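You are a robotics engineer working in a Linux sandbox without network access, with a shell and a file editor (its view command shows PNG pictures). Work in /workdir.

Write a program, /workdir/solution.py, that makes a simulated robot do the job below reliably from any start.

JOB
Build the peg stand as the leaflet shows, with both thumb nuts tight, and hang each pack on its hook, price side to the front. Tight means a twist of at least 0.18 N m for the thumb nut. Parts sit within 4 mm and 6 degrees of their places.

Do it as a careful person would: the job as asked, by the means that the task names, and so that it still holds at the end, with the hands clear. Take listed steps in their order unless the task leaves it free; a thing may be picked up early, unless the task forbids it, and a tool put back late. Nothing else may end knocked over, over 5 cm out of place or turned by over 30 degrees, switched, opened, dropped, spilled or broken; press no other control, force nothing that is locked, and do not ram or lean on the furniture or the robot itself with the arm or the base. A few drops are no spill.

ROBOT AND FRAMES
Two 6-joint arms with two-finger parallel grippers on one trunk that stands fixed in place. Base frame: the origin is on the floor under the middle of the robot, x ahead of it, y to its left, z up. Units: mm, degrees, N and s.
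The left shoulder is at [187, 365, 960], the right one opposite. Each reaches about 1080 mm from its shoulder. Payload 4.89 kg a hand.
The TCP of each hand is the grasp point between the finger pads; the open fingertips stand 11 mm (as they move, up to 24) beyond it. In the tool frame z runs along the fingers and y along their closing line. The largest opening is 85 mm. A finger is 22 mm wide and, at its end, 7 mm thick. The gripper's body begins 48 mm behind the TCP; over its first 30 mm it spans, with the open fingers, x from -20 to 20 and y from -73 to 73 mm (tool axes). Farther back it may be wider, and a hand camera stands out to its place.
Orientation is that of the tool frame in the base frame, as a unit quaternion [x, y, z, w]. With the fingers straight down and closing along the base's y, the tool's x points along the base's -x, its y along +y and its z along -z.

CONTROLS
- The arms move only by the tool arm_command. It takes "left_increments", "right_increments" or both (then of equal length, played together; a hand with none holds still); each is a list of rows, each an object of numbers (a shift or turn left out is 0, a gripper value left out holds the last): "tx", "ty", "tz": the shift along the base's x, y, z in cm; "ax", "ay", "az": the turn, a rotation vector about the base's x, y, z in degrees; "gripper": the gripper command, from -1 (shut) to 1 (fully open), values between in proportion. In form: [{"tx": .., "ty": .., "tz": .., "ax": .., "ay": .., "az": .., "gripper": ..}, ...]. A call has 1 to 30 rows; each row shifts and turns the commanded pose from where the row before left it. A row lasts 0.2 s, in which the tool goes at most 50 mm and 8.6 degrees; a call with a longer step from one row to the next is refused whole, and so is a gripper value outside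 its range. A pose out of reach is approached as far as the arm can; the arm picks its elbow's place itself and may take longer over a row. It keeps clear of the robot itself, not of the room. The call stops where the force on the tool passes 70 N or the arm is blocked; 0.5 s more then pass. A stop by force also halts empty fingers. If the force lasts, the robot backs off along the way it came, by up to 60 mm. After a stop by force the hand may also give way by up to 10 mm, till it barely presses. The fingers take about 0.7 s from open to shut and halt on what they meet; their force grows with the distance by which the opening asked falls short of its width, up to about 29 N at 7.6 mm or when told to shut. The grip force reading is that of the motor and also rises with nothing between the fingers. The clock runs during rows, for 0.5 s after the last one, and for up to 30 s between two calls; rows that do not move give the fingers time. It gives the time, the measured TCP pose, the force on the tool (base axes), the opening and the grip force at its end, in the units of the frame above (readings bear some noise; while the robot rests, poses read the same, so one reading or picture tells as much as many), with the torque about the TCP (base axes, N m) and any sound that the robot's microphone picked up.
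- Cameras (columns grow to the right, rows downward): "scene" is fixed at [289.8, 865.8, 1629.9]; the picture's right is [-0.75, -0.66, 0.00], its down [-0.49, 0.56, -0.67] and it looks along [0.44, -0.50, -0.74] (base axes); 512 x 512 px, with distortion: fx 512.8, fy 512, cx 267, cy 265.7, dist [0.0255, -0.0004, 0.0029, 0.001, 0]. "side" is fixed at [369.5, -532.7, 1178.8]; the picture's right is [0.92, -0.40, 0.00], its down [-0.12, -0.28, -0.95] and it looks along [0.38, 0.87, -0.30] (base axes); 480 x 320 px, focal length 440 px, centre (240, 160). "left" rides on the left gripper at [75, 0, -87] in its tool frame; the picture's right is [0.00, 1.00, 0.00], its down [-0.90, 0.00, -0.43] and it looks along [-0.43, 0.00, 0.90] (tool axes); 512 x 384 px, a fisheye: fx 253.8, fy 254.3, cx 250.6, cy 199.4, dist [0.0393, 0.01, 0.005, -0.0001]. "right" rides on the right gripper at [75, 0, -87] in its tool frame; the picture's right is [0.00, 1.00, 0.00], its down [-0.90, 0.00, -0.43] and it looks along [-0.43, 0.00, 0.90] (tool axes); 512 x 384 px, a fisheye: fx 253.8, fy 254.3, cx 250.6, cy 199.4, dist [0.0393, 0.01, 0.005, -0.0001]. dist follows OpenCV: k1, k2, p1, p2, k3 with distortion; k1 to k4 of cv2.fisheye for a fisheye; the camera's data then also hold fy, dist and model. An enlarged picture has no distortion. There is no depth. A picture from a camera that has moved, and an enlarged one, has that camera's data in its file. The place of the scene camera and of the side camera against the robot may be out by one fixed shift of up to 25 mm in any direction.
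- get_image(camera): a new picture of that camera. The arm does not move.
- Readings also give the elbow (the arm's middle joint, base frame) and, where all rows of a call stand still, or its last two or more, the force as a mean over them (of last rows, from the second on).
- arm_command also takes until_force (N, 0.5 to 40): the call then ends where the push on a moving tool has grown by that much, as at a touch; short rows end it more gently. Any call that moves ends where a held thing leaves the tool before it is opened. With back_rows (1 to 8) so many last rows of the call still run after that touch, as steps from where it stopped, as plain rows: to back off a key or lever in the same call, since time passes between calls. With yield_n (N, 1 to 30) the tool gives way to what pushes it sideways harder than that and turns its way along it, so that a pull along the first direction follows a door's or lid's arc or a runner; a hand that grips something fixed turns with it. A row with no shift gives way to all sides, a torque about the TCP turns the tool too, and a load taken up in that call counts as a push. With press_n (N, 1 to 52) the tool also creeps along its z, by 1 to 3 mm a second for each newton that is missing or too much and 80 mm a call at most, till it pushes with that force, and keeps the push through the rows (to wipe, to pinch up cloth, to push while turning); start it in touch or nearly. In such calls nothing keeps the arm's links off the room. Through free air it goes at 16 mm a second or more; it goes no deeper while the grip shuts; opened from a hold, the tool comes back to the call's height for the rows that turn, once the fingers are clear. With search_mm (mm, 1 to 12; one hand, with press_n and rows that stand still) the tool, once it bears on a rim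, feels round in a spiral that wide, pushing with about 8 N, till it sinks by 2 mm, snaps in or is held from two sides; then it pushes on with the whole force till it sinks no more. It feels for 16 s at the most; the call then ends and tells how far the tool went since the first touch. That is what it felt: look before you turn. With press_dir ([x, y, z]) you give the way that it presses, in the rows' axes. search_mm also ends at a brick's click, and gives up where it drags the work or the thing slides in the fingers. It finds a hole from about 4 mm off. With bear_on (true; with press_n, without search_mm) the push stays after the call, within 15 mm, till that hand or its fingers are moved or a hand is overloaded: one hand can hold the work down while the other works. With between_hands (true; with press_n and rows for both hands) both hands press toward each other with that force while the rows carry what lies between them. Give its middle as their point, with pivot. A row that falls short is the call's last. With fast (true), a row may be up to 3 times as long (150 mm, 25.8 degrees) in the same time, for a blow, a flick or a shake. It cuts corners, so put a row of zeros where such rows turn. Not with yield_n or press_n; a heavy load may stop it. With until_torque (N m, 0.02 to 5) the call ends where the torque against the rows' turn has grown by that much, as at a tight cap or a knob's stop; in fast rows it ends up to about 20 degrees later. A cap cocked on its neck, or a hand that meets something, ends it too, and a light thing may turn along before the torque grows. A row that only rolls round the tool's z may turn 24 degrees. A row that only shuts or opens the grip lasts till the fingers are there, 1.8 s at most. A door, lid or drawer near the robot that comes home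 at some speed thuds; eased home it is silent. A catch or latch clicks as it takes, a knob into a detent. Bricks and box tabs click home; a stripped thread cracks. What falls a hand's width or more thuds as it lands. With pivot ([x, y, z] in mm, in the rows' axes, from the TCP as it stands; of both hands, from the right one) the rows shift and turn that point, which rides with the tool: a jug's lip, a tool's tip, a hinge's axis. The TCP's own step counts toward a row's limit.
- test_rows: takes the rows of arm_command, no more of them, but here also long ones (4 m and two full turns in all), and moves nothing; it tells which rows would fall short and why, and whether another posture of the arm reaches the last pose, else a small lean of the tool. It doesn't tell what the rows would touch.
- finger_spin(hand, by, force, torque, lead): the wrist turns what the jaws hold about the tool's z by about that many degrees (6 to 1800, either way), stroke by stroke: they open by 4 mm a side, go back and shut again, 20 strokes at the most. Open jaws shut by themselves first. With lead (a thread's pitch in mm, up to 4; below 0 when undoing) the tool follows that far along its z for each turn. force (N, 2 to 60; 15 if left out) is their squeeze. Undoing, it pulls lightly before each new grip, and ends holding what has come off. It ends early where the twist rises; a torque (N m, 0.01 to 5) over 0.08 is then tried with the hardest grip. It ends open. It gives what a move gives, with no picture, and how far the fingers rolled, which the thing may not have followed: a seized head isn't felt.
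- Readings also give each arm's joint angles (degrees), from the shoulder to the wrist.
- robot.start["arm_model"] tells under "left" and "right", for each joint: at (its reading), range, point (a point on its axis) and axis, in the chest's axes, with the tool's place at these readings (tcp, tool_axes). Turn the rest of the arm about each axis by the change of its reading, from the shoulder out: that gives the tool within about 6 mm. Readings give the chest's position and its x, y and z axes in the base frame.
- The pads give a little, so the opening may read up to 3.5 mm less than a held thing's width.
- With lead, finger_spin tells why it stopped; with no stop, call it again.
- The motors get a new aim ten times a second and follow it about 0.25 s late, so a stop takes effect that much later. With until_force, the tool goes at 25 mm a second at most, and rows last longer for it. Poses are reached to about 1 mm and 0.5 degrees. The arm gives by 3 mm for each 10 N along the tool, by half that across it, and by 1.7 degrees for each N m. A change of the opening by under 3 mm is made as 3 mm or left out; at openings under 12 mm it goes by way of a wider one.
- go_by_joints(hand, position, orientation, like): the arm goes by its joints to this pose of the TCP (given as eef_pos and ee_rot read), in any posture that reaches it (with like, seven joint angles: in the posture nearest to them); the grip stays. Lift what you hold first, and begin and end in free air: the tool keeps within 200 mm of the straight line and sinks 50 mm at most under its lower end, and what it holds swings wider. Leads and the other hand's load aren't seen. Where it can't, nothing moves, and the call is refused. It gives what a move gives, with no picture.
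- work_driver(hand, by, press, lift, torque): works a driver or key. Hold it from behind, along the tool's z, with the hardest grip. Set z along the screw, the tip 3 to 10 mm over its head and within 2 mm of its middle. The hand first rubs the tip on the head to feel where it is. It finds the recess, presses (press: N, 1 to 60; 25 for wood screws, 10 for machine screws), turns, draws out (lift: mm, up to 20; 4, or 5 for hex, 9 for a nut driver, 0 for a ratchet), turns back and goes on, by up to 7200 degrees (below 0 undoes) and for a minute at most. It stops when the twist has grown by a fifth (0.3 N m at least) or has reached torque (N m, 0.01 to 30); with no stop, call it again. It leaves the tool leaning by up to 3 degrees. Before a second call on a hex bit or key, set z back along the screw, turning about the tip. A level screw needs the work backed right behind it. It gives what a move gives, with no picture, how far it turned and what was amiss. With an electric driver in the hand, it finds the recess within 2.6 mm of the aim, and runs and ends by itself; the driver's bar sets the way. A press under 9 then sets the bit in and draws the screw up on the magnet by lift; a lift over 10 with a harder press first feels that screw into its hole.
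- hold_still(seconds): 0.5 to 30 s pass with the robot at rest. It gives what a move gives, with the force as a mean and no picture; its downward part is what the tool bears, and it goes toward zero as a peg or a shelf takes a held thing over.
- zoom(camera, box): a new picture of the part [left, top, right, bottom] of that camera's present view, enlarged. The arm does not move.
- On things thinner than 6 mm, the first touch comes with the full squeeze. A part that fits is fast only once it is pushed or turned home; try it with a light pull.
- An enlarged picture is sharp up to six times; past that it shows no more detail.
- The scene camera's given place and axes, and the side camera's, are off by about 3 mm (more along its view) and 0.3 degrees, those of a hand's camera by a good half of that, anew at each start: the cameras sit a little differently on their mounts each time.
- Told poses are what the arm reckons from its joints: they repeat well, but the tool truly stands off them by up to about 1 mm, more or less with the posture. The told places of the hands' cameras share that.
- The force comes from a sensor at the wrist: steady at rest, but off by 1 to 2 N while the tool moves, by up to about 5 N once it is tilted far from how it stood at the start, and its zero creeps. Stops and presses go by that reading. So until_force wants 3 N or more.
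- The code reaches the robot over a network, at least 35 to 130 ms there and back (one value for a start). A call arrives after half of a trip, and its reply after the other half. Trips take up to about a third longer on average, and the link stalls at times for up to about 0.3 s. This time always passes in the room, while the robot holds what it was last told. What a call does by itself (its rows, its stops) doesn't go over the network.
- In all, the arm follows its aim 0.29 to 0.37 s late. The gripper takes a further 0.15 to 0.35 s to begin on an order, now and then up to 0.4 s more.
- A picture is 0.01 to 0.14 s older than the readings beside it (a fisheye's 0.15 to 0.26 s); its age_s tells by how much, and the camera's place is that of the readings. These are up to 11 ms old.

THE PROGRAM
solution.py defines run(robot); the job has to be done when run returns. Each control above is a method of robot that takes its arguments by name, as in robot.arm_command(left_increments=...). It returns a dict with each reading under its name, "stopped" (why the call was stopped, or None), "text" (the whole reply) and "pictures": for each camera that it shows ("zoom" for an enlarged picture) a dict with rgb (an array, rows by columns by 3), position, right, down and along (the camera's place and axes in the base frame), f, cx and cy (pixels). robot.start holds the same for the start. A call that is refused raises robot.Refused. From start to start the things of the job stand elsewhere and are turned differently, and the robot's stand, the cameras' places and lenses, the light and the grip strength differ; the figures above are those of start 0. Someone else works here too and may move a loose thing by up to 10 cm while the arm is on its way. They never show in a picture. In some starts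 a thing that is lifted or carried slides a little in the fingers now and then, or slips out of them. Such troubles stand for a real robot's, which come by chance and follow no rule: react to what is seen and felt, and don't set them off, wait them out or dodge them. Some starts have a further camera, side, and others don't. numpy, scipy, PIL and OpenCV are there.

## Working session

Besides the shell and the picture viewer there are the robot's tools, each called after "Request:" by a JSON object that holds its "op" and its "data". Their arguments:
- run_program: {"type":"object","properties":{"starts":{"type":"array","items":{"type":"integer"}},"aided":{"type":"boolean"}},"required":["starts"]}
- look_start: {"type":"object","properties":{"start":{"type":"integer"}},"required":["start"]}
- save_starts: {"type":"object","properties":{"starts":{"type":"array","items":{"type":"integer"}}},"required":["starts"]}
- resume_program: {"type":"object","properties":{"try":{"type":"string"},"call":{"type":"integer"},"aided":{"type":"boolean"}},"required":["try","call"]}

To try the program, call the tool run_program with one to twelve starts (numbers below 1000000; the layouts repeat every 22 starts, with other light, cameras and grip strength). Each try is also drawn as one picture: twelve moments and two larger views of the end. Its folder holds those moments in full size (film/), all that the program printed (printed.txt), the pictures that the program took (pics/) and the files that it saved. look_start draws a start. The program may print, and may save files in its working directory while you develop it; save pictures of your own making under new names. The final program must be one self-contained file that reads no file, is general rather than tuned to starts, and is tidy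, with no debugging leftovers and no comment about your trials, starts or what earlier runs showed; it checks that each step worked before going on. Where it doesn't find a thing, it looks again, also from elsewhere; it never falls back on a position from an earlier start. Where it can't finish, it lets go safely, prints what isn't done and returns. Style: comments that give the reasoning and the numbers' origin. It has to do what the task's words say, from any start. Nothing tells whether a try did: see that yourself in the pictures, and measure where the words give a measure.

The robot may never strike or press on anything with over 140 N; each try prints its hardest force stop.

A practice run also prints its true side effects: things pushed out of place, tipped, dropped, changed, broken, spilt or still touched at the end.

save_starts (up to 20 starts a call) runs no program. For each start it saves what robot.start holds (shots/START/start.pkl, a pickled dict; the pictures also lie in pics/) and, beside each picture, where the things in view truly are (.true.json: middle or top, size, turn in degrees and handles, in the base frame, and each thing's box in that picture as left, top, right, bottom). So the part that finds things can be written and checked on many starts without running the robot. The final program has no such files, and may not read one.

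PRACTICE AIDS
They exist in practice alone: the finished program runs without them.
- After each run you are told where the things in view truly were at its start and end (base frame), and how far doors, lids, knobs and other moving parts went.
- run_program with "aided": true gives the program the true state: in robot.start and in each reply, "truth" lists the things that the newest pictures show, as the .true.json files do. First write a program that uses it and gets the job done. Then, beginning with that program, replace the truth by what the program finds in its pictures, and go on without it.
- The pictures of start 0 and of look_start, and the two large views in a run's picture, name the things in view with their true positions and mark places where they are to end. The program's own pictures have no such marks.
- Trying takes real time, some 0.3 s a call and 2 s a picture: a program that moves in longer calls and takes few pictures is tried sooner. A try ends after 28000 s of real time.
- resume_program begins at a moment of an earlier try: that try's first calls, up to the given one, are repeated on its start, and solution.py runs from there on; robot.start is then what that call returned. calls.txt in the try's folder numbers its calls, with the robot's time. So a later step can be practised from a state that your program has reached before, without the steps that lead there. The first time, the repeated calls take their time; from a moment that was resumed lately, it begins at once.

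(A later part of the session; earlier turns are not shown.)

```bash
cd /workdir && cat src/30_vision.py
```

```text
# ----------------------------------------------------------------------------------------------
# Vision. A part is found by laying its edges over a picture and moving it till they meet edges
# there. That needs no fixed colour or brightness, and the same code serves all parts and cameras.
# ----------------------------------------------------------------------------------------------

# A hand's camera sits about 2 mm and 0.2 degrees off its told place, says the robot's data.
MOUNT_SLACK = (2.0, 2.0, 3.5, 0.25, 0.25, 0.25)


class Mount(Adjustable):
    """What is learnt about a camera: the correction to its told pose, in its own frame, and the
    colour in which it shows grey."""

    def __init__(self):
        super().__init__(np.eye(4), MOUNT_SLACK, np.eye(4))
        self.grey = np.ones(3)


class View:
    """A picture with its camera, and the bodies (hands, mostly) that may be in the way."""

    def __init__(self, picture, mount, blockers=()):
        self.rgb, self.mount, self.blockers = np.asarray(picture["rgb"]), mount, list(blockers)
        self.told = frame(picture["position"], picture["along"], np.array(picture["down"]))
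        self.focal = np.array([picture["f"], picture.get("fy", picture["f"])])
        self.centre = np.array([picture["cx"], picture["cy"]])
        self.fisheye = picture["dist"] if picture.get("model") == "fisheye" else None
        self.size = np.array(self.rgb.shape[1::-1])

    @property
    def pose(self):
        return self.told @ self.mount.pose

    def project(self, points, pose=None):
        local = apply(inverse(self.pose if pose is None else pose), points)
        if self.fisheye is None:
            return self.centre + self.focal * local[..., :2] / np.maximum(local[..., 2:], 1e-3)
        aside = np.maximum(np.linalg.norm(local[..., :2], axis=-1, keepdims=True), 1e-9)
        angle = np.arctan2(aside, local[..., 2:])
        bent = angle * (1 + sum(k * angle ** (2 * i + 2) for i, k in enumerate(self.fisheye)))
        return self.centre + self.focal * local[..., :2] * bent / aside

    def on_plane(self, pixels, point, normal=Z):
        """Where the lines of sight through the pixels meet a plane."""
        flat = (np.atleast_2d(pixels) - self.centre) / self.focal
        if self.fisheye is not None:
            flat = cv2.fisheye.undistortPoints(flat[None], np.eye(3), np.array(self.fisheye))[0]
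        rays = np.column_stack([flat, np.ones(len(flat))]) @ self.pose[:3, :3].T
        eye = place(self.pose)
        return eye + rays * (np.dot(point - eye, normal) / (rays @ normal))[:, None]

    def pixel_size(self, point):
        return np.linalg.norm(point - place(self.pose)) / self.focal[0]

    def inside(self, pixels, border=3):
        return ((pixels >= border) & (pixels < self.size - 1 - border)).all(axis=-1)

    def hidden(self, points, bodies=(), grow=-0.12):
        """Which points the blockers or the given bodies cover. A body is taken a little smaller
        than it is, or it would cover its own edges."""
        eye, hidden = place(self.pose), np.zeros(len(points), bool)
        for body in self.blockers:
            hidden |= body.hides(points, eye, 0.8)
        for body in bodies:
            hidden |= body.hides(points, eye, grow)
        return hidden

    def slope(self, blur):
        """The gradients (u, v) of brightness and two colour channels, in units of the grain."""
        picture = cv2.cvtColor(self.rgb, cv2.COLOR_RGB2YCrCb).astype(np.float32)
        slopes = np.gradient(cv2.GaussianBlur(picture, (0, 0), blur), axis=(1, 0))
        # Most of any picture is plain, so the lower quartile shows the grain alone.
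        grain = np.percentile(np.hypot(*slopes)[::3, ::3], 25, axis=(0, 1)) + 0.12 / blur
        return [(slope / grain).astype(np.float32) for slope in slopes]

    def edginess(self, blur):
        """For 12 directions, from -1 to 1: how surely an edge runs across it at each pixel.

        Six times the grain counts half, so a faint edge counts and a glaring one does not outvote
        the rest. Print and clutter change both along and across, and so cancel.
        """
        u, v = self.slope(blur)
        uu, uv, vv = (u * u).sum(axis=2), (u * v).sum(axis=2), (v * v).sum(axis=2)
        angles = np.radians(np.arange(12) * 15, dtype=np.float32)[:, None, None]
        power = np.cos(angles) ** 2 * uu + np.sin(2 * angles) * uv + np.sin(angles) ** 2 * vv
        sure = power / (power + 36)
        sure = sure - np.roll(sure, 6, axis=0)
        sure[:, [0, -1]] = sure[:, :, [0, -1]] = 0
        return sure

    def mask(self, colour):
        return colour_mask(self.rgb / self.mount.grey, colour)

    def pixels_of(self, points, bodies=()):
        """Which points are in plain view, and their rows and columns."""
        pixels = self.project(points)
        shown = self.inside(pixels) & ~self.hidden(points, bodies)
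        return shown, tuple(np.round(pixels[shown]).astype(int).T[::-1])

    def edges(self, body, others, pixels_apart):
        """The body's visible edge points, in its own frame, and their normals in the picture."""
        skin = apply(body.pose, body.shape.skin[::7])
        skin = skin[self.inside(self.project(skin), -30)]
        if not len(skin):
            return np.zeros((0, 3)), np.zeros((0, 2))
        local, tangents = body.shape.edge_points(apply(inverse(body.pose), place(self.pose)),
                                                 pixels_apart * self.pixel_size(skin.mean(axis=0)))
        pixels = self.project(apply(body.pose, local))
        keep = self.inside(pixels)
        keep[keep] = ~self.hidden(apply(body.pose, local[keep]), [body, *others])
        local, tangents, pixels = local[keep], tangents[keep], pixels[keep]
        along = self.project(apply(body.pose, local + 0.01 * tangents)) - pixels
        along /= np.maximum(np.linalg.norm(along, axis=1, keepdims=True), 1e-12)
        return local, along[:, ::-1] * (-1, 1)


def colour_mask(balanced, colour):
    """Where a picture has the colour. Hue and colourfulness are taken from the ratios of the
    channels, which do not change with the brightness."""
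    red, green, blue = np.log(cv2.GaussianBlur(balanced, (0, 0), 1.0) + 6).transpose(2, 0, 1)
    tint = red - (green + blue) / 2, (green - blue) * 0.866
    hue, spread, least, most = colour
    return ((np.abs((heading(tint) - hue + 180) % 360 - 180) <= spread)
            & (least <= np.hypot(*tint)) & (np.hypot(*tint) < most))


def sample(picture, pixels):
    """The picture's values at pixels of any array shape, interpolated."""
    flat = np.asarray(pixels, np.float32).reshape(-1, 2)
    padded = np.zeros((-(-len(flat) // 1024) * 1024, 2), np.float32)
    padded[:len(flat)] = flat
    values = cv2.remap(picture, padded.reshape(-1, 1024, 2), None, cv2.INTER_LINEAR)
    return values.reshape(len(padded), -1)[:len(flat)].reshape(np.shape(pixels)[:-1] + (-1,))


def match(views, body, moves, step, others=()):
    """For each of the moves, which lie step mm apart: how well the body's edges then meet the
    pictures', from about 0 to 1."""
    total, count = np.zeros(len(moves)), 5
    for view in views:
        blur = float(2 ** np.clip(np.round(np.log2(step / 2 / view.pixel_size(body.middle))), 0, 3))
        local, normals = view.edges(body, others, 3 + 2 * blur)
        direction = np.round(heading(normals.T) / 15).astype(int) % 12
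        # At most 16 points for each direction, so that a long part's ends have their say.
        keep = [index for group in (np.flatnonzero(direction == way) for way in range(12))
                for index in group[::len(group) // 16 + 1]]
        if keep:
            pixels = view.project(apply(body.pose, local[keep]) + moves[:, None])
            u, v = np.moveaxis(np.clip(pixels + 0.5, 0, view.size - 1).astype(int), -1, 0)
            total += view.edginess(blur)[direction[keep], v, u].sum(axis=1)
            count += len(keep)
    return total / count


def search(views, body, reach, axes=(X, Y, Z), turns=(0 * Z,), others=(), steps=8):
    """Try the body on a grid, reach mm to each side along the axes, and turned at its pivot by
    each of the rotation vectors. Moves it to the best place, or to the nearer of two that are
    nearly as good, and gives the score."""
    spots = grid(*[np.linspace(-1, 1, 2 * steps + 1)] * len(axes))
    moves, pivot, best = reach * spots @ np.array(axes), place(body.pose @ body.pivot), (-1, None)
    for vector, size in zip(turns, np.linalg.norm(turns, axis=1)):
        pose = shift(pivot) @ turn(vector) @ shift(-pivot) @ body.pose
        scores = (match(views, Body(body.shape, pose), moves, reach / steps, others)
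                  - 0.02 * (np.linalg.norm(spots, axis=1) + size / max(1, np.abs(turns).max())))
        if scores.max() > best[0]:
            best = scores.max(), shift(moves[scores.argmax()]) @ pose
    body.pose = best[1]
    return best[0]


def nearest_edges(view, pixels, normals, reach):
    """For each pixel, how far along its normal the likeliest edge lies, and how clear it is.

    Rounded corners and shadows lay further edges beside the true ones. So all pixels first vote
    on one shift of the whole outline, and each then takes the clearest edge near that.
    """
    offsets = np.arange(-1.5 * reach - 4, 1.5 * reach + 4.1, 0.5)
    along = normals[:, ::-1] * (-1, 1)
    spots = (pixels[:, None, None] + offsets[:, None, None] * normals[:, None, None]
             + np.array([-2.5, 0, 2.5])[:, None] * along[:, None, None])
    slope_u, slope_v = (sample(slope, spots).mean(axis=2) for slope in view.slope(1.0))
    change = np.linalg.norm(slope_u * normals[:, None, :1] + slope_v * normals[:, None, 1:], axis=2)
    before, here, after = change[:, :-2], change[:, 1:-1], change[:, 2:]
    offsets, rows, width = offsets[1:-1], np.arange(len(pixels)), max(1.5, reach / 4)
    rival = 0.5 * here.max(axis=1, keepdims=True)
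    clear = here ** 2 / (here ** 2 + rival ** 2 + 25.0) * ((here >= before) & (here > after))

    shifts = grid(*[np.linspace(-reach, reach, 17)] * 2)
    shifts = shifts[np.linalg.norm(shifts, axis=1) <= reach]
    spread = cv2.GaussianBlur(clear, (0, 1), 2 * width)
    votes = spread[rows, np.round(2 * (shifts @ normals.T - offsets[0])).astype(int)].sum(axis=1)
    expected = normals @ shifts[np.argmax(votes * (1 - 0.1 * (shifts ** 2).sum(axis=1) / reach ** 2))]

    score = clear * np.exp(-0.5 * ((offsets - expected[:, None]) / width) ** 2)
    pick = rows, np.argmax(score, axis=1)
    curve = np.minimum(before[pick] - 2 * here[pick] + after[pick], -1e-6)
    fine = np.clip(0.5 * (before[pick] - after[pick]) / curve, -0.5, 0.5)
    return offsets[pick[1]] + 0.5 * fine, score[pick] / 0.8


def fit(views, bodies, mounts=(), others=(), reach=5.0):
    """Move the bodies and the mounts, each within its slack, till the edges meet the pictures'.

    reach is how many pixels off they may be at first. Gives the least of the bodies' supports.
    """
    free = [thing for thing in (*bodies, *mounts) if thing.slack.any()]
    slack = np.concatenate([thing.slack for thing in free] or [[]])
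    steps = np.concatenate([thing.step for thing in free] or [[]])
    for round_, span in enumerate(np.r_[np.geomspace(reach, 1.5, 6), 1.5, 1.5]):
        if round_ % 3 == 0:
            seen = [(view, body, *view.edges(body, [b for b in (*bodies, *others) if b is not body],
                                             6)) for view in views for body in bodies]
            seen = [entry for entry in seen if len(entry[2])]
        # The unknowns are in units of the slack. The pull back to the first guess fades for one
        # that is far out, so that a real slide in one direction is not spread over the others.
        moved = steps / np.where(slack, slack, np.inf)
        pull = 1 / (1 + (moved / 3) ** 2)
        matrix, vector = np.diag(pull), -pull * moved
        votes = {body: [np.zeros(3)] for body in bodies}
        for view, body, local, normals in seen:
            pixels = view.project(apply(body.pose, local))
            miss, clear = nearest_edges(view, pixels, normals, span)
            # Rounded corners put real edges some 0.3 mm off the model's.
            unsure = 0.5 + 0.3 / view.pixel_size(apply(body.pose, local.mean(axis=0)))
            votes[body].append(clear * (np.abs(miss) < 0.5 + 1.3 * unsure))
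            effect = np.zeros((len(local), len(slack)))
            for index in np.flatnonzero(slack):
                thing, first = free[index // 6], index - index % 6
                if thing in (body, view.mount):
                    pose = thing.stepped(steps[first:first + 6]
                                         + 0.01 * slack[index] * np.eye(6)[index % 6])
                    new = (view.project(apply(pose, local)) if thing is body
                           else view.project(apply(body.pose, local), view.told @ pose))
                    effect[:, index] = 100 * ((new - pixels) * normals).sum(axis=1)
            # Points on one edge err alike, so a whole outline counts as 30 points at the most.
            weight = clear / (1 + (miss / span) ** 2) / unsure ** 2 * min(1, 30 / len(local))
            matrix = matrix + effect.T @ (weight[:, None] * effect)
            vector = vector + effect.T @ (weight * miss)
        steps = steps + slack * np.linalg.solve(matrix, vector)
        for index, thing in enumerate(free):
            thing.pose = thing.stepped(steps[6 * index:6 * index + 6])
    for body in bodies:
        body.support = np.concatenate(votes[body]).mean()
    return min(body.support for body in bodies)
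```

```bash
cd /workdir && cat src/40_arm.py
```

```text
# ----------------------------------------------------------------------------------------------
# The arms.
# ----------------------------------------------------------------------------------------------

DOWN = frame((0, 0, 0), -Z, Y)      # fingers down, closing along y, camera toward the robot
CAMERA = frame((75, 0, -87), (-0.4312, 0, 0.9023), -X)      # in the tool's frame
FULL_OPENING = 85.0


class Trouble(Exception):
    """A step did not go as planned."""


class Link:
    """The connection to the robot, with its newest readings."""

    def __init__(self, robot):
        self.robot, self.readings = robot, dict(robot.start)

    def call(self, control, **arguments):
        try:
            reply = getattr(self.robot, control)(**arguments)
        except self.robot.Refused as refusal:
            raise Trouble(f"{control} was refused: {refusal}") from refusal
        self.readings.update(reply)
        return reply


class Chain:
    """The kinematics of one arm, from the robot's own arm model."""

    def __init__(self, model, chest):
        self.used = np.flatnonzero(np.linalg.norm(model["axis"], axis=1))
        self.zero, self.limits, self.points, self.axes = (
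            np.array(model[key], float)[self.used] for key in ("at", "range", "point", "axis"))
        self.chest = chest
        self.tool = frame(model["tcp"], model["tool_axes"][2], np.array(model["tool_axes"][1]))
        # Stay 3 degrees off the joints' stops, and keep the elbow bent: near a straight elbow
        # the model's error of up to 6 mm would decide whether a pose is in reach.
        self.limits += (3, -3)
        self.limits[2, 0] = 16

    def forward(self, joints):
        """The tool's pose, and a point and the direction of each joint's axis."""
        pose, points, axes = self.chest, [], []
        for point, axis, angle in zip(self.points, self.axes, joints - self.zero):
            points.append(apply(pose, point))
            axes.append(pose[:3, :3] @ axis)
            step = turn(axis, angle)
            step[:3, 3] = point - step[:3, :3] @ point
            pose = pose @ step
        return pose @ self.tool, np.array(points), np.array(axes)

    def solve(self, goal, joints):
        """The joint angles nearest to the given ones that reach the goal, or None."""
        for _ in range(25):
            pose, points, axes = self.forward(joints)
            miss = np.r_[place(goal) - place(pose), 300 * np.radians(rotation_between(pose, goal))]
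            if np.linalg.norm(miss) < 1:
                return joints
            effect = np.vstack([np.cross(axes, place(pose) - points).T, 300 * axes.T])
            step = np.degrees(np.linalg.solve(effect.T @ effect + 100 * np.eye(6), effect.T @ miss))
            joints = joints + step * min(1, 25 / np.abs(step).max())
        return None

    def allows(self, joints):
        return (joints is not None and (joints >= self.limits[:, 0]).all()
                and (joints <= self.limits[:, 1]).all())

    def spine(self, joints):
        """Points along the middle of the forearm and the wrist."""
        points = self.forward(joints)[1]
        return np.vstack([np.linspace(points[2], points[3], 9), points[4]])


class Arm:
    def __init__(self, link, side):
        self.link, self.side = link, side
        chest = link.readings["chest axes"]
        self.chain = Chain(link.readings["arm_model"][side],
                           frame(link.readings["chest position"], chest[2], np.array(chest[1])))
        self.mount = Mount()
        self.load = None        # the held Body, with its pose in the tool's frame
        self.grasp = None       # how it was taken
        self.lens = None
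        self.other = None
        self.resync()

    # -- readings

    def reading(self, name):
        return np.array(self.link.readings[f"{self.side}_{name}"], float)

    @property
    def pose(self):
        pose = shift(self.reading("eef_pos"))
        pose[:3, :3] = Rotation.from_quat(self.reading("ee_rot")).as_matrix()
        return pose

    @property
    def joints(self):
        return self.reading("joint angles")[self.chain.used]

    @property
    def opening(self):
        return float(self.reading("width"))

    @property
    def hand(self):
        return Body(hand_shape(self.opening), self.pose)

    # -- moving

    def resync(self):
        self.aim, self.samples = self.pose, 1

    def track(self):
        """Rows add to the commanded pose, which the joints follow only to within a dead band of
        about 0.5 mm. The sum of all rows, drawn toward the mean reading, tells it best."""
        self.samples = min(self.samples + 1, 8)
        self.aim = (shift((place(self.pose) - place(self.aim)) / self.samples + place(self.aim))
                    @ turn(rotation_between(self.aim, self.pose) / self.samples)
                    @ shift(-place(self.aim)) @ self.aim)

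    def line(self, start, end, step, joints):
        """Poses along a straight move and their joint angles, or None if it is out of reach.

        The roll about the tool's z goes whichever way round the last joint allows.
        """
        lean = np.cross(axis_of(start, 2), axis_of(end, 2))
        lean *= angle_between(axis_of(start, 2), axis_of(end, 2)) / max(np.linalg.norm(lean), 1e-9)
        roll = heading((inverse(turn(lean) @ start) @ end)[:3, 0])
        for roll in (roll, roll - np.copysign(360, roll)):
            # A row may turn by 8.6 degrees; 8 leaves room for the rounding.
            count = int(np.ceil(max(distance(start, end) / step,
                                    np.hypot(np.linalg.norm(lean), roll) / 8, 1e-3)))
            poses, postures = [], [joints]
            for share in np.arange(1, count + 1) / count:
                poses.append(turn(lean, share) @ start @ turn(Z, share * roll))
                poses[-1][:3, 3] = place(start) + share * (place(end) - place(start))
                postures.append(self.chain.solve(poses[-1], postures[-1]))
                if postures[-1] is None:
                    return None
            if self.chain.allows(postures[-1]):
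                return poses, postures[1:]
            if self.chain.allows(postures[-1] * (1, 1, 1, 1, 1, 0)) is False:
                break
        return None

    def path(self, stops, step, start=None, joints=None):
        poses = [self.aim if start is None else start]
        postures = [self.joints if joints is None else joints]
        for stop in stops:
            line = self.line(poses[-1], stop, step, postures[-1])
            if line is None:
                return None
            poses, postures = poses + line[0], postures + line[1]
        return poses, postures

    def send(self, rows, **options):
        return self.link.call("arm_command", **{f"{self.side}_increments": rows}, **options)

    def rows(self, stops, step):
        path = self.path(stops, step)
        if path is None:
            raise Trouble("a pose is out of the arm's reach")
        return [dict(zip(("tx", "ty", "tz", "ax", "ay", "az"),
                         map(float, np.r_[(place(b) - place(a)) / 10, rotation_between(a, b)])))
                for a, b in itertools.pairwise(path[0])]

    def move(self, *stops, step=45.0, opening=None):
        """Go through the stops in free air, step mm a row, and let the arm come to rest: it
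        follows 0.4 s late, and a picture may be another 0.26 s old."""
        rows = self.rows(stops, step) + [{}] * 3
        if opening is not None:
            rows[0] = dict(rows[0], gripper=self.command_for(opening))
        for first in range(0, len(rows), 30):
            reply = self.send(rows[first:first + 30])
            if reply["stopped"]:
                self.resync()
                raise Trouble(f"a move {reply['stopped']}")
        if distance(self.pose, stops[-1]) > 5:
            self.resync()
            raise Trouble("a move fell short")
        self.aim = stops[-1]
        self.track()

    def feel(self, *stops, force, step=4.0):
        """Go slowly through the stops till the tool pushes with this force; tell if it did."""
        start = self.aim
        rows = self.rows(stops, step)
        for first in range(0, len(rows), 30):
            reply = self.send(rows[first:first + 30], until_force=force)
            if reply["stopped"]:
                break
        if not reply["stopped"]:
            self.aim = stops[-1]
            return False
        if len(stops) > 1 or "as much as was asked" not in reply["stopped"]:
            self.resync()
        else:       # the commanded pose stays on the line, as far along as the tool got
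            way = unit(place(stops[0]) - place(start))
            self.aim = shift(way * np.dot(place(self.pose) - place(start), way)) @ start
        return True

    def roll(self, degrees, sink=0.0, **options):
        """Turn the upright tool about the vertical, in rows of the 24 degrees that a pure roll
        may have, while it sinks by some mm. Tells if the turn was completed."""
        count = int(abs(degrees) // 24) + 1
        reply = self.send([{"az": float(degrees) / count, "tz": -float(sink) / 10 / count}] * count
                          + [{}], **options)
        self.resync()
        return not reply["stopped"]

    @staticmethod
    def command_for(opening):
        return float(np.clip(2 * opening / FULL_OPENING - 1, -1, 1))

    def grip(self, opening):
        self.send([{"gripper": self.command_for(opening)}])
        return self.opening

    # -- keeping clear

    def gaps(self, poses, postures, obstacles, opening, limit=20.0):
        """For each obstacle the least gap, up to limit, that hand, load and forearm leave."""
        skin = hand_shape(opening).skin
        if self.load is not None:
            skin = np.vstack([skin, apply(self.load.pose, self.load.shape.skin)])
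        points = np.vstack([apply(pose, skin) for pose in poses])
        # The forearm and the wrist are some 55 mm in radius.
        spine = np.vstack([self.chain.spine(joints) for joints in postures])
        return np.array([min(body.gap(points, limit), body.gap(spine, limit + 55) - 55)
                         for body in (*obstacles, self.other.hand)])

    def room_at(self, poses, obstacles, opening):
        """The gaps along a move that begins at the first pose; -inf if it is out of reach."""
        joints = self.chain.solve(poses[0], self.joints)
        if joints is not None:
            joints[-1] = (joints[-1] + 180) % 360 - 180
        path = self.path(poses[1:], 8, poses[0], joints) if self.chain.allows(joints) else None
        return np.array([-np.inf]) if path is None else self.gaps(*path, obstacles, opening)

    def travel(self, goal, obstacles, opening=None):
        """Go to the goal by the shortest route that comes no nearer to anything than its ends
        do: straight, or up, across and down, with the high corners drawn toward the robot where
        the reach or an overhang asks for that."""
        widest, ends = max(self.opening, opening or 0), (self.aim, goal)
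        needed = np.minimum(self.gaps([self.aim], [self.joints], obstacles, widest),
                            self.room_at([goal], obstacles, widest)) - 1.5
        if needed.min() == -np.inf:
            raise Trouble("a pose is out of the arm's reach")
        top = max(pose[2, 3] for pose in ends)
        routes = [[goal]] + [
            [shift(-back, 0, top + rise - pose[2, 3]) @ pose for back, pose in zip(backs, ends)]
            + [goal] for rise in (0, 40, 80, 130, 180, 240)
            for backs in itertools.product((0, 50, 110, 190), repeat=2)]
        routes.sort(key=lambda stops: sum(map(distance, [self.aim] + stops, stops)))
        for stops in routes:
            if all((self.room_at([stop], obstacles, widest) >= needed).all() for stop in stops):
                path = self.path(stops, 15)
                if path and (self.gaps(*path, obstacles, widest) >= needed).all():
                    return self.move(*stops, opening=opening)
        raise Trouble("there is no clear way for the arm")

    # -- looking

    def view(self, picture):
        return View(picture, self.mount, [self.hand, self.other.hand])

    def look_wide(self):
        self.lens = self.link.call("get_image", camera=self.side)["pictures"][self.side]
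        return self.view(self.lens)

    def look(self, point, radius):
        """An enlarged picture of what lies within radius of the point."""
        if self.lens is None:
            self.look_wide()
        wide = View(self.lens, self.mount)
        wide.told = self.pose @ CAMERA
        # Enlarging by more than six times shows no more detail.
        half = np.clip(radius / wide.pixel_size(point), wide.size[0] / 12, wide.size[1] / 2 - 1)
        middle = np.clip(wide.project(point), half, wide.size - half)
        reply = self.link.call("zoom", camera=self.side,
                               box=[int(v) for v in (*(middle - half), *(middle + half))])
        return self.view(reply["pictures"]["zoom"])
```

```bash
cd /workdir && cat src/50_finding.py src/60_stand.py
```

```text
# ----------------------------------------------------------------------------------------------
# Finding the parts among everything else on the table.
# ----------------------------------------------------------------------------------------------

def spot_foot(view):
    """The foot in a wide picture, or None: a light plate whose known size tells its distance."""
    grey = cv2.GaussianBlur(cv2.cvtColor(view.rgb, cv2.COLOR_RGB2GRAY), (0, 0), 1.0)
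    eye, found = place(view.pose), []
    for level in np.percentile(grey, range(35, 96, 6)):
        # The opening parts the plate from a rail that touches it.
        light = cv2.morphologyEx((grey > level).astype(np.uint8), cv2.MORPH_OPEN, np.ones((9, 9)))
        for outline in cv2.findContours(light, cv2.RETR_LIST, cv2.CHAIN_APPROX_NONE)[0]:
            flat = view.on_plane(outline[:, 0].astype(float), eye - 400 * Z)[:, :2]
            middle, sides, angle = cv2.minAreaRect(flat.astype(np.float32))
            if (min(sides) < 60 or not 2.0 < max(sides) / min(sides) < 2.7
                    or cv2.contourArea(flat.astype(np.float32)) < 0.8 * np.prod(sides)):
                continue
            middle = eye + (np.r_[middle, eye[2] - 400] - eye) * 300 / max(sides)
            if any(np.linalg.norm(middle - other.middle) < 25 and other.support > 0.6
                   for other in found):
                continue
            for yaw in angle + 90 * (sides[0] > sides[1]) + np.array([0, 180]):
                pose = shift(middle) @ turn(Z, yaw) @ shift(37.5, 0, -PLATE_TOP)
                found.append(Body(FOOT, pose, (10, 10, 15, 0, 0, 2)))
                fit([view], found[-1:], reach=5)
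    return max((foot for foot in found if foot.support > 0.4), key=lambda foot: foot.support,
               default=None)


# Colours as hue, spread of hue, and least and most colourfulness. Measured: the posts show 12
# degrees and 1.3, the packs 28 and 1.45, 102 and 0.7, -148 and 0.9; the wooden holders 38 and 0.8
# and the board 33 and 0.38.
RED, BROWN = (9, 12, 0.6, 9), (33, 15, 0.22, 0.6)
GREY, STEEL = (0, 180, 0, 0.25), (0, 180, 0, 0.55)      # steel mirrors the board
PACK_COLOURS = {"orange": (27, 8, 1.0, 9), "green": (102, 30, 0.35, 9), "blue": (-148, 25, 0.45, 9)}


class Kind:
    """What to look for: a shape, its colour, and the ways in which it may rest on the board.

    rests: pairs of a pose over the board and that pose's slack. anchor: a point inside the part
    that shows its colour from all sides. symmetry: the turn after which it looks the same.
    paint: points that have the colour; they lie inside a part that is all of one colour, or else
    on its surface, as do the plain ones. twins: turns that change little but the paint.
    """

    def __init__(self, name, shape, colour, rests, anchor, symmetry, paint, plain=(), twins=()):
        self.name, self.shape, self.colour, self.rests = name, shape, colour, rests
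        self.anchor, self.symmetry, self.twins = anchor, symmetry, [np.eye(4), *twins]
        self.spots = np.vstack([paint, np.reshape(plain, (-1, 3))])
        self.painted = np.arange(len(self.spots)) < len(paint)

    def likeness(self, views, body, others=()):
        """The share of the visible spots that look as they should."""
        agree, others = [[False]], others if self.painted.all() else [body, *others]
        for view in views:
            shown, pixels = view.pixels_of(apply(body.pose, self.spots), others)
            agree.append(view.mask(self.colour)[pixels] == self.painted[shown])
        return np.concatenate(agree).mean()


UPRIGHT = (3, 3, 4, 0.2, 0.2, 3)
POSTS = Kind("post", POST, RED, [(np.eye(4), (3, 3, 3, 1, 1, 3))], (0, 0, 110), 90,
             grid((-5, 5), (-5, 5), range(60, 171, 10)))
RAILS = Kind("rail", RAIL, GREY, [(np.eye(4), UPRIGHT)], (0, 37, 18), 180,
             grid([0], range(-110, 111, 10), (10, 15)))
NUTS = Kind("thumb nut", NUT, GREY, [(np.eye(4), UPRIGHT)], (0, 0, 14), 1,
            grid(range(-8, 9, 4), range(-8, 9, 4), [NUT_TOP]))
# The hooks come on a bar that is 40 mm high.
HOOKS = Kind("hook", HOOK, STEEL, [(shift(0, 0, 40), (3, 3, 3, 0.5, 1.5, 3))], (TAB_X, 0, 0), 360,
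             np.vstack([grid([TAB_X], (-6, 0, 6), (-6, 0, 6)), grid(range(-60, -9, 5), [0], [PRONG_Z])]))


def pack_kind(name):
    """The price side is coloured all over but for its window; of the back, only the header is."""
    middle = shift(0, 0, (CARD_TOP + CARD_BOTTOM) / 2)
    rests = [(shift(0, 0, -CARD_BOTTOM), (3, 3, 3, 1, 4, 3)),
             (shift(0, 0, 11) @ turn(Y, 90), (6, 3, 3, 3, 8, 4))]
    paint = np.vstack([grid((-1, 1), (-22, -16, -10, 10, 16, 22), (-2, 3, 8)),
                       grid([-1], (-25, 25), range(-90, -10, 10))])
    plain = np.vstack([grid([1], (-25, 25), range(-90, -10, 10)),
                       grid((-11, 11), (-8, 0, 8), (-66, -58, -50))])
    return Kind(f"{name} pack", PACK, PACK_COLOURS[name], rests, (0, 15, 3), 360, paint, plain,
                [middle @ turn(axis, 180) @ inverse(middle) for axis in (X, Y, Z)])


PACKS = {name: pack_kind(name) for name in PACK_COLOURS}


def seed_pixels(view, colour, on_board):
    """Every third pixel of the colour, on the brown board or anywhere."""
    mask = view.mask(colour)
    if colour in (GREY, STEEL):     # so are table and floor, but they don't stand out
        contrast = cv2.absdiff(cv2.blur(view.rgb, (3, 3)), cv2.medianBlur(view.rgb, 71))
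        mask = mask & (cv2.dilate(contrast.max(axis=2), np.ones((5, 5))) > 12)
    board = cv2.findNonZero(cv2.erode(view.mask(BROWN).astype(np.uint8), np.ones((15, 15))))
    if on_board and board is not None:
        hull = cv2.fillConvexPoly(np.zeros(mask.shape, np.uint8), cv2.convexHull(board), 1)
        mask = mask & (hull > 0)
    return 3.0 * np.argwhere(mask[::3, ::3])[:, ::-1]


def leads(view, kind, floor, known, on_board):
    """Likely poses of the kind in one picture, each with a score: its anchor is tried at all
    seed pixels that no known body explains."""
    pixels = seed_pixels(view, kind.colour, on_board)
    if len(pixels):
        pixels = pixels[~view.hidden(view.on_plane(pixels, floor * Z), known, 3)]
    for rest, slack in kind.rests if len(pixels) else ():
        anchor, skin = apply(rest, kind.anchor), apply(rest, kind.shape.skin)
        seeds = view.on_plane(pixels, (floor + anchor[2]) * Z)
        # From one turn to the next, the part's ends move by about 5 mm.
        yaws = np.arange(0, kind.symmetry, np.degrees(5 / np.hypot(*(skin - anchor).T[:2]).max()))
        # The taller the part, the faster its outline changes from place to place.
        cells = np.unique(seeds[:, :2] // (6000 / skin[:, 2].max()), axis=0, return_inverse=True)[1]
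        for cell in range(cells.max() + 1):
            spots = seeds[cells.ravel() == cell]
            middle = spots.mean(axis=0)
            poses = [shift(middle) @ turn(Z, yaw) @ shift(-anchor) @ rest for yaw in yaws]
            scores = np.array([match([view], Body(kind.shape, pose), spots - middle, 3)
                               for pose in poses])
            while scores.max() > 0.12:
                which, where = np.unravel_index(scores.argmax(), scores.shape)
                yield scores.max(), Body(kind.shape, shift(spots[where] - middle) @ poses[which],
                                         slack)
                scores[:, np.linalg.norm(spots - spots[where], axis=1) < 25] = 0


def hunt(views, kind, count, floor, known, on_board=True, hints=()):
    """Up to count parts of the kind in these pictures, apart from the known bodies. hints are
    poses off the board where one may be as well."""
    found, tried = [], []
    ranked = sorted((lead for view in views for lead in leads(view, kind, floor, known, on_board)),
                    key=lambda lead: -lead[0])[:150]
    hints = [Body(kind.shape, pose, (3, 3, 3, 2, 2, 4)) for pose in hints]
    for body in sorted(hints + [body for _, body in ranked],
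                       key=lambda body: -search(views, body, 6, (X, Y), others=known, steps=4)):
        if len(tried) == 3 * count + 5:
            break
        if any(np.linalg.norm(body.middle - other) < 4 for other in tried):
            continue
        tried.append(body.middle)
        fit(views, [body], others=known, reach=8)
        likeness, twin = max(((kind.likeness(views, Body(kind.shape, body.pose @ twin), known), twin)
                              for twin in kind.twins), key=lambda pair: pair[0])
        body = Body(kind.shape, body.pose @ twin, body.slack)
        fit(views, [body], others=known, reach=6)
        if body.support > 0.3 and likeness > 0.6:
            found.append((body.support * likeness, body))
    best = []
    for _, body in sorted(found, key=lambda pair: -pair[0]):
        if all(np.linalg.norm(body.middle - other.middle) > 15 for other in (*best, *known)):
            best.append(body)
    return best[:count]


# In the leaflet's print the packs' colours are duller.
PRINTED = {"orange": (20, 12, 0.25, 9), "green": (115, 40, 0.13, 9), "blue": (-140, 25, 0.25, 9)}


def printed_masks(view):
    """Where light paper bears each of the packs' colours."""
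    paper = np.percentile(view.rgb.reshape(-1, 3), 70, axis=0)
    light = cv2.blur(view.rgb[..., 1], (61, 61)) > 0.5 * paper[1]
    return {name: (colour_mask(view.rgb * paper.mean() / paper, colour) & light).astype(np.float32)
            for name, colour in PRINTED.items()}


def green_prints(masks):
    """The boxes (left, top, width, height) of the green patches, the largest first. Nothing in
    the leaflet is green but the one pack."""
    joined = cv2.morphologyEx(masks["green"].astype(np.uint8), cv2.MORPH_CLOSE, np.ones((5, 5)))
    boxes = cv2.connectedComponentsWithStats(joined)[2][1:]
    return [found[:4] for found in sorted(boxes, key=lambda found: -found[4])[:3] if found[4] > 8]


def read_order(view, to_the_left):
    """The packs' colours from left to right in an enlarged part of the leaflet, or None.

    The three are drawn alike, evenly spaced in a row, and closer together than they are wide
    twice over; that tells them from the parts list and from the posts, which are orange too.
    """
    masks, scores = printed_masks(view), {}
    for left, top, width, height in green_prints(masks):
        if not 25 < width < 80:
            continue
        pattern = np.pad(masks["green"][top:top + height, left:left + width], 4)
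        alike = {name: cv2.matchTemplate(np.pad(mask, 400), pattern, cv2.TM_CCOEFF_NORMED)
                 for name, mask in masks.items()}
        pitches = np.mgrid[-2 * width:2 * width, -2 * width:2 * width].reshape(2, -1).T
        lengths = np.linalg.norm(pitches, axis=1)
        pitches = pitches[(0.9 * width < lengths) & (lengths < 2 * width)
                          & (pitches @ unit(to_the_left) < -0.6 * lengths)]
        for order in itertools.permutations(masks):
            spots = {name: (left + 396, top + 396) + (slot - order.index("green")) * pitches
                     for slot, name in enumerate(order)}
            score = np.min([alike[name][v, u] for name, spot in spots.items()
                            for u, v in [spot.T]], axis=0).max()
            scores[order] = max(score, scores.get(order, 0))
    ranked = sorted(scores, key=scores.get, reverse=True)
    log('order',[(o,round(float(scores[o]),2)) for o in ranked[:2]])  #dev
    return ranked[0] if ranked and scores[ranked[0]] > max(0.35, scores[ranked[1]] + 0.12) else None


# ----------------------------------------------------------------------------------------------
# How the parts are held, and where they go.
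# ----------------------------------------------------------------------------------------------

class Grasp:
    """The tool's pose in a part's frame, the part's width there, and how far to open for it."""

    def __init__(self, pose, width, opening, cost=0.0):
        self.pose, self.width, self.opening, self.cost = pose, width, opening, cost


def grasps(point, approach, closing, width, opening, leans=(0,), cost=0.0):
    """Grasps with the camera on either side, leaning about the closing line by each of leans.

    The point is where the fingertips' leading corner ends; they are 22 mm wide."""
    return [Grasp(shift(point) @ turn(closing, lean) @ frame((0, 0, 0), approach, side * closing)
                  @ shift(0, 0, -fingertip(width) - 11 * np.tan(np.radians(abs(lean)))),
                  width, opening, cost + 2 * abs(lean)) for lean in leans for side in (1, -1)]


def blister_grasps(face):
    point, approach = (face * 2.5, 0, -58), -face * X
    return (grasps(point, approach, Y, 40, 52, range(-40, 41, 10), 60)
            + grasps(point, approach, Z, 46, 58, range(-20, 21, 10), 90))


# The fingertips stay 4 mm or more over whatever lies under them: the board, the foot's plate
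# beside a rail, the rail under a nut, the rail's teeth beside a hook. A card is pinched at a top
# corner, which leaves its hole free, or taken by its blister, which cannot buckle.
GRASPS = {
    POST: grasps(Z * (SHOULDER - 31), -Z, Y, 16, 40),
    RAIL: grasps(Z * 5, -Z, X, 6, 26) + grasps(Z * 9, -Z, X, 6, 20, cost=40),
    NUT: grasps(Z * 4, -Z, Y, 30, 50) + grasps(Z * 4, -Z, Y, 30, 38, cost=40),
    HOOK: grasps((TAB_X, 0, 4.1), -Z, X, 2, 17),
    PACK: [*grasps((0, 19.5, -4), -Z, X, 2, 16, (0, -10, -20)),
           *grasps((0, -19.5, -4), -Z, X, 2, 16, (0, 10, 20), 10),
           *blister_grasps(-1), *blister_grasps(1)],
}
# Seen from above in the leaflet, the cards hang 34 mm in front of the rail's middle.
HANGING = np.array([-34, 0, PRONG_Z + 2 - HOLE_RADIUS])
# The way of a card's hole along the prong, in the hook's frame.
THREADING = [PRONG_TIP - 16 * X, PRONG_TIP, PRONG_BEND, np.array([HANGING[0], 0, PRONG_Z]), HANGING]
NUT_TRAVEL = 7.0        # from where a nut rests on the stud's tip down to the rail


class Seat:
    """A place in the finished stand.

    base: the seats that have to be filled first. where: gives the pose in which a part is let go
    there. entry: how far above that pose it first meets the stand. mouth: the point of the part,
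    in its own frame, that does so. play: how far above that pose it may stop and yet be home;
    more than half of the lowest step on which it could stand instead.
    """

    def __init__(self, name, kind, base, where, entry=0.0, mouth=(0, 0, 0), play=5.0):
        self.name, self.kind, self.base, self.where = name, kind, base, where
        self.entry, self.mouth, self.play = entry, mouth, play
        self.part, self.done, self.stale = None, False, False

    @property
    def ready(self):
        return all(seat.done for seat in self.base)

    def way_in(self):
        """The part's poses from free air to its place."""
        if self.kind.shape is PACK:
            return [self.where() @ shift(point - HANGING) for point in THREADING]
        return [shift(0, 0, self.entry + 30) @ self.where(), self.where()]


def plan_stand(foot, order):
    """The seats in the leaflet's order. Each pose comes from the parts below as last measured."""
    def level(point, height, along):
        return frame(np.r_[point[:2], foot.at(0, 0, PLATE_TOP + height)[2]], Z, along)

    def stud(post):
        return post.part.at(0, 0, STUD_TOP)

    def post_pose(y):
        return foot.pose @ shift(0, y, PLATE_TOP)

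    def rail_pose():
        left, right = map(stud, posts)
        return level((left + right) / 2, SHOULDER, left - right)

    def nut_pose(post):
        return level(stud(post), SHOULDER + RAIL_TOP + NUT_TRAVEL, axis_of(foot.pose, 1))

    def hook_pose(y):
        along = axis_of(rail.part.pose, 1)
        along *= np.sign(along @ axis_of(foot.pose, 1))
        return level(place(rail.part.pose) + y * along, SHOULDER + NOTCH_FLOOR, along)

    def pack_pose(hook):
        return frame(hook.part.at(*HANGING), Z, axis_of(hook.where(), 1))

    sides = {"left": SPAN, "right": -SPAN}
    posts = [Seat(f"{side} post", POSTS, [], functools.partial(post_pose, y),
                  SOCKET_TOP - PLATE_TOP) for side, y in sides.items()]
    rail = Seat("rail", RAILS, posts, rail_pose, STUD_TOP - SHOULDER, (0, 0, NOTCH_FLOOR))
    nuts = [Seat(f"{side} thumb nut", NUTS, [post, rail], functools.partial(nut_pose, post), 4,
                 play=2.8) for side, post in zip(sides, posts)]
    hooks = [Seat(f"{side} hook", HOOKS, [rail], functools.partial(hook_pose, y), 31,
                  (-20, 0, -10), 2.8) for side, y in zip(("left", "middle", "right"), NOTCHES)]
    packs = [Seat(f"{colour} pack", PACKS[colour], [hook], functools.partial(pack_pose, hook))
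             for colour, hook in zip(order, hooks)]
    return posts + [rail] + nuts + hooks + packs
```

```bash
cd /workdir && sed -n 1,270p src/70_job.py
```

```text
# ----------------------------------------------------------------------------------------------
# The job.
# ----------------------------------------------------------------------------------------------

SHOULDERS = {"left": np.array([187.0, 365, 960]), "right": np.array([187.0, -365, 960])}
# The table under the foot, and the layer over it in which the holders of the parts stand.
TABLE = Shape([box((-400, 400), (-800, 800), (-60, 0))], spacing=400)
HOLDERS = Shape([box((-400, 400), (-800, 800), (-60, 50))], spacing=400)
SUPPLY = {POSTS: 2, **{kind: 1 for kind in PACKS.values()}, RAILS: 1, NUTS: 2, HOOKS: 3}
BACK_OFF = 60.0
PITCH = 1.25            # of the studs' M8 thread


def vantage(point, azimuth, pitch, away):
    """A pose of the tool from which its camera sees the point beside the fingers."""
    return shift(point) @ turn(Z, azimuth) @ turn(Y, -pitch) @ DOWN @ shift(-30, 0, -away)


def raised(pose, height):
    return shift(0, 0, height) @ pose


class Job:
    def __init__(self, robot):
        self.link = Link(robot)
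        self.arm, self.helper = Arm(self.link, "left"), Arm(self.link, "right")
        self.arm.other, self.helper.other = self.helper, self.arm
        self.foot, self.order, self.seats, self.surveys = None, None, [], 0
        self.origin = None      # where the held part came from
        self.loose = {kind: [] for kind in SUPPLY}

    # -- what is known

    def bodies(self, *but):
        known = [self.foot, *(seat.part for seat in self.seats if seat.part is not None),
                 *itertools.chain(*self.loose.values())]
        return [body for body in known if body not in but]

    def obstacles(self, *but):
        return [Body(TABLE, self.foot.pose), *self.bodies(*but)]

    def travel(self, goal, opening=None, arm=None):
        (arm or self.arm).travel(goal, [Body(HOLDERS, self.foot.pose), *self.bodies()], opening)

    def free(self, pose, arm=None):
        arm = arm or self.arm
        return arm.room_at([pose], [Body(HOLDERS, self.foot.pose), *self.bodies()],
                           arm.opening).min() > 10

    # -- getting to know the table

    def park(self, arm):
        """Over the shoulder's height the hand clears all that stands on the table."""
        rest = shift(SHOULDERS[arm.side] + (300, 0, 150)) @ DOWN
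        arm.move(raised(arm.aim, max(0, rest[2, 3] - arm.aim[2, 3])), rest)

    def find_foot(self):
        arm = self.arm
        arm.move(raised(arm.aim, max(0, SHOULDERS["left"][2] + 150 - arm.aim[2, 3])))
        for ahead, aside in ((590, 0), (520, -200), (520, 200), (420, 0), (420, -400)):
            arm.move(shift(SHOULDERS["left"] + (ahead, aside, 150)) @ DOWN)
            foot = spot_foot(arm.look_wide())
            if foot is not None:
                return foot
        raise Trouble("the foot of the stand is not to be seen")

    def overview(self):
        """Six overlapping pictures of the board; each new survey takes them from other angles."""
        views, yaw = [], (0, 35, -35)[self.surveys % 3]
        self.surveys += 1
        for ahead, aside in ((-85, 0), (-85, 260), (-230, 260), (-230, 0), (-230, -260), (-85, -260)):
            pose = (self.foot.pose @ shift(ahead, aside, 360) @ turn(Y, -15 * (ahead < -100))
                    @ turn(Z, yaw) @ DOWN)
            if self.free(pose):
                self.travel(pose)
                views.append(self.arm.look(self.foot.at(-65, aside, 0), 215))
        return views

    def take_stock(self, views):
        """Find the parts that are not yet built in; the big and plain ones first, so that they
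        are known where they hide the small ones."""
        self.loose = {kind: [] for kind in SUPPLY}
        for kind, count in SUPPLY.items():
            count -= sum(seat.kind is kind and seat.part is not None for seat in self.seats)
            # The thin hooks are hard to tell from other things while the posts stand before them.
            if count and (kind is not HOOKS or self.seats):
                # A part that slipped over its seat may have fallen into it.
                hints = [seat.where() for seat in self.seats
                         if seat.kind is kind and seat.part is None and seat.ready]
                self.loose[kind] = hunt(views, kind, count, self.foot.pose[2, 3], self.bodies(),
                                        self.surveys < 4, hints)
                log('stock', kind.name, *[err(b) + ';' for b in self.loose[kind]])  #dev

    def calibrate(self):
        """Learn how the camera sits on the hand by looking at the sockets from many sides: rolls
        tell its place across the tool, and leans its place along it."""
        left, right = (self.foot.pose @ shift(0, y, SOCKET_TOP) for y in (SPAN, -SPAN))
        sights = [(left, turn(Z, yaw), away) for yaw, away in (
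            (0, 140), (90, 140), (170, 140), (170, 45), (90, 45), (0, 45), (-90, 45), (-90, 140))]
        sights += [(socket, turn(Z, azimuth) @ turn(Y, -28), 90)
                   for socket, azimuth in ((left, -80), (left, -40), (left, 40), (right, 80),
                                           (right, 40), (right, -40))]
        sights += [(right, np.eye(4), 140), (right, np.eye(4), 45)]
        views = []
        for socket, attitude, away in sights:
            pose = socket @ attitude @ DOWN @ shift(0, 0, -away)
            if self.free(pose):
                self.travel(pose)
                views.append(self.arm.look(place(socket), 35))
        self.foot = self.foot.loosened(3, 3, 3, 0.05, 0.05, 1)
        fit(views, [self.foot], [self.arm.mount], reach=22)
        if fit(views, [self.foot], [self.arm.mount], reach=8) < 0.4:
            raise Trouble("the camera could not be calibrated on the foot")
        log('calibrated', len(views), self.foot.pose, self.foot.support, self.arm.mount.pose)  #dev

    def read_leaflet(self):
        """The leaflet leans behind the foot. Green specks in it are enlarged till one proves to
        be the middle of the row of packs."""
        for aside in (0, 120, -120):
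            self.travel(self.foot.pose @ shift(0, aside, 300) @ turn(Y, -40) @ DOWN)
            sheet = self.foot.at(230, aside, 90)
            whole = self.arm.look(sheet, 280)
            for left, top, width, height in green_prints(printed_masks(whole)):
                speck = whole.on_plane((left + width / 2, top + height / 2), sheet,
                                       axis_of(whole.pose, 2))[0]
                view = self.arm.look(speck, 90)
                order = read_order(view, view.project(speck + axis_of(self.foot.pose, 1))
                                   - view.project(speck))
                if order is not None:
                    return order
        raise Trouble("the order of the packs could not be read from the leaflet")

    def prepare(self):
        self.park(self.helper)
        self.foot = self.find_foot()
        views = self.overview()
        self.foot = self.foot.loosened(4, 4, 5, 0.05, 0.05, 1)
        fit(views, [self.foot], [self.arm.mount], reach=10)
        plate = apply(self.foot.pose, grid(range(-50, 10, 5), range(-100, 101, 10), [PLATE_TOP]))
        grey = np.median(np.vstack([view.rgb[view.pixels_of(plate)[1]] for view in views]), axis=0)
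        self.arm.mount.grey = grey / grey.mean()
        log('foot', self.foot.pose, self.foot.support)  #dev
        self.take_stock(views)
        self.calibrate()
        self.order = self.read_leaflet()
        self.seats = plan_stand(self.foot, self.order)

    # -- looking closely

    def inspect(self, body, point=None, radius=None):
        """Two pictures of a body, or of a part of it, from well apart."""
        point = body.middle if point is None else point
        radius = body.shape.radius + 15 if radius is None else radius
        views = []
        for side in (1, -1):
            for more, pitch, azimuth in itertools.product((0, 50, 110), (25, 40), (40, 20)):
                pose = vantage(point, side * azimuth, pitch, max(120, radius + 45) + more)
                if self.free(pose):
                    self.travel(pose)
                    views.append(self.arm.look(point, radius))
                    break
        return views

    def measure(self, body, views, reach=0):
        """Fit the body, which may be reach mm off, to the pictures; tell if they show it."""
        others = self.bodies(body)
        if reach:
            search(views, body, reach, turns=np.outer((-4, 0, 4), Z), others=others, steps=6)
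        search(views, body, 3, others=others, steps=6)
        body.guess = body.pose
        fit(views, [body], others=others, reach=8)
        return fit(views, [body], others=others, reach=4) > 0.35

    def call_helper(self):
        """The hand that holds a part sees it from one side only, and a card just edge-on. So the
        other hand watches from the front right; the stand tells exactly where its camera is."""
        middle = self.foot.at(-30, 0, 150)
        self.travel(self.foot.pose @ vantage((-30, 0, 150), 45, 55, 400), arm=self.helper)
        held = Body(self.arm.load.shape, self.arm.pose @ self.arm.load.pose)
        stand = [Body(body.shape, body.pose)
                 for body in (self.foot, *(seat.part for seat in self.seats if seat.done))]
        view = self.helper.look(middle - 40 * Z, 200)
        for reach in (8, 4):
            fit([view], stand, [self.helper.mount], [held], reach)
        log('helper', self.helper.mount.pose, [round(float(b.support), 2) for b in stand])  #dev
        snap('helper', [view], stand, [held])  #dev

    def measure_load(self, mouth):
        """Measure how the load sits in the fingers. They hold it on their middle plane, but it
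        can slide in that plane and turn about their closing line."""
        arm, shape, others = self.arm, self.arm.load.shape, self.bodies()
        x, y, z = arm.pose[:3, :3].T
        near, far = (Body(shape, arm.pose @ arm.load.pose, (0.7, 0.15, 0.7, 0.2, 1, 0.3),
                          inverse(arm.load.pose) @ shift(0, 0, 15)) for _ in range(2))
        views = [self.helper.look(near.middle, shape.radius + 25), arm.look(near.at(*mouth), 60)]
        # From one turn to the next, the far end of the load moves by 3 mm.
        step = np.degrees(3 / (np.linalg.norm(near.middle - place(arm.pose)) + shape.radius))
        search(views, far, 12, (x, z), np.outer(step * np.arange(-6, 7), y), others, 8)
        search(views, far, 3, (x, z), np.outer(step / 3 * np.arange(-3, 4), y), others, 6)
        far.guess = far.pose
        for body, reach in itertools.product((near, far), (8, 4)):
            fit(views, [body], others=others, reach=reach)
        # A slide is believed only where it fits clearly better than none.
        held = far if far.support > near.support + 0.05 else near
        rel = lambda b: step_between(arm.pose @ arm.load.pose @ b.pivot, b.pose @ b.pivot)[[0, 2, 4]]  #dev
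        log('in hand', 'SLID' * (held is far), rel(near), near.support, rel(far), far.support, err(held))  #dev
        snap('hand', views, [held], others)  #dev
        if held.support < 0.25:
            raise Trouble("the part is not to be seen in the hand")
        arm.load.pose = inverse(arm.pose) @ held.pose

    # -- fetching

    def way_out(self, body, pose):
        """The tool's poses from a grasp into free air."""
        for seat in self.seats:
            if seat.kind.shape is body.shape is PACK and seat.base[0].part is not None:
                hook = seat.base[0].part
                hole = apply(inverse(hook.pose), place(body.pose))
                if PRONG_TIP[0] < hole[0] < 0 and np.hypot(hole[1], hole[2] - PRONG_Z) < 10:
                    return [shift(hook.at(*point) - place(body.pose)) @ pose
                            for point in [(hole[0], 0, PRONG_Z), *THREADING[2::-1]]]
        return [raised(pose, 20), raised(pose, 20) @ shift(0, 0, -45)]

    def choose_grasp(self, body, kind, way):
        """The easiest grasp with which the body can be taken and brought along the way, or None.
        The body is given that one of its like poses that goes with the grasp."""
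        options, obstacles = [], self.obstacles(body)
        for spin in range(0, 360, max(kind.symmetry, 30)):
            for grasp in GRASPS[body.shape]:
                ends = body.pose @ turn(Z, spin) @ grasp.pose, way[-1] @ grasp.pose
                twist = sum(np.linalg.norm(rotation_between(DOWN, end)) for end in ends)
                if all(axis_of(end, 2)[2] < -0.3 for end in ends):
                    options.append((grasp.cost + twist / 4, spin, grasp, *ends))
        back = shift(0, 0, -BACK_OFF)
        for _, spin, grasp, start, end in sorted(options, key=lambda option: option[0]):
            moves = ([start @ back, start, *self.way_out(body, start)],
                     [*(pose @ grasp.pose for pose in way), end @ back])
            if all(self.arm.room_at(move, obstacles, grasp.opening).min() > -0.5 for move in moves):
                body.pose = body.pose @ turn(Z, spin)
                return grasp
        return None

    def locate(self, seat):
        """A loose part for the seat, measured closely, and the pictures of it."""
        kind = seat.kind
        if not self.loose[kind]:
            self.take_stock(self.overview())
        if not self.loose[kind]:
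            raise Trouble(f"no {kind.name} is to be seen")
        body = min(self.loose[kind], key=lambda body: distance(body.pose, seat.where()))
        views = self.inspect(body)
        seen = self.measure(body, views, 12)
        log('inspected', seat.name, err(body), kind.likeness(views, body, self.bodies(body)))  #dev
        snap('inspect', views, [body], self.bodies())  #dev
        if not seen:
            self.loose[kind] = []
            raise Trouble(f"the {kind.name} is no longer where it was")
        return body, views

    def take(self, body, kind, grasp, views):
        arm = self.arm
        arm.grasp = grasp
        self.travel(body.pose @ grasp.pose @ shift(0, 0, -BACK_OFF), grasp.opening)
        # The last look comes right before the grasp, in case the part was moved meanwhile.
        view = arm.look(body.middle, body.shape.radius + 10)
        self.measure(body, [*views, view])
        still_there = fit([view], [Body(body.shape, body.pose)], others=self.bodies(body))
```

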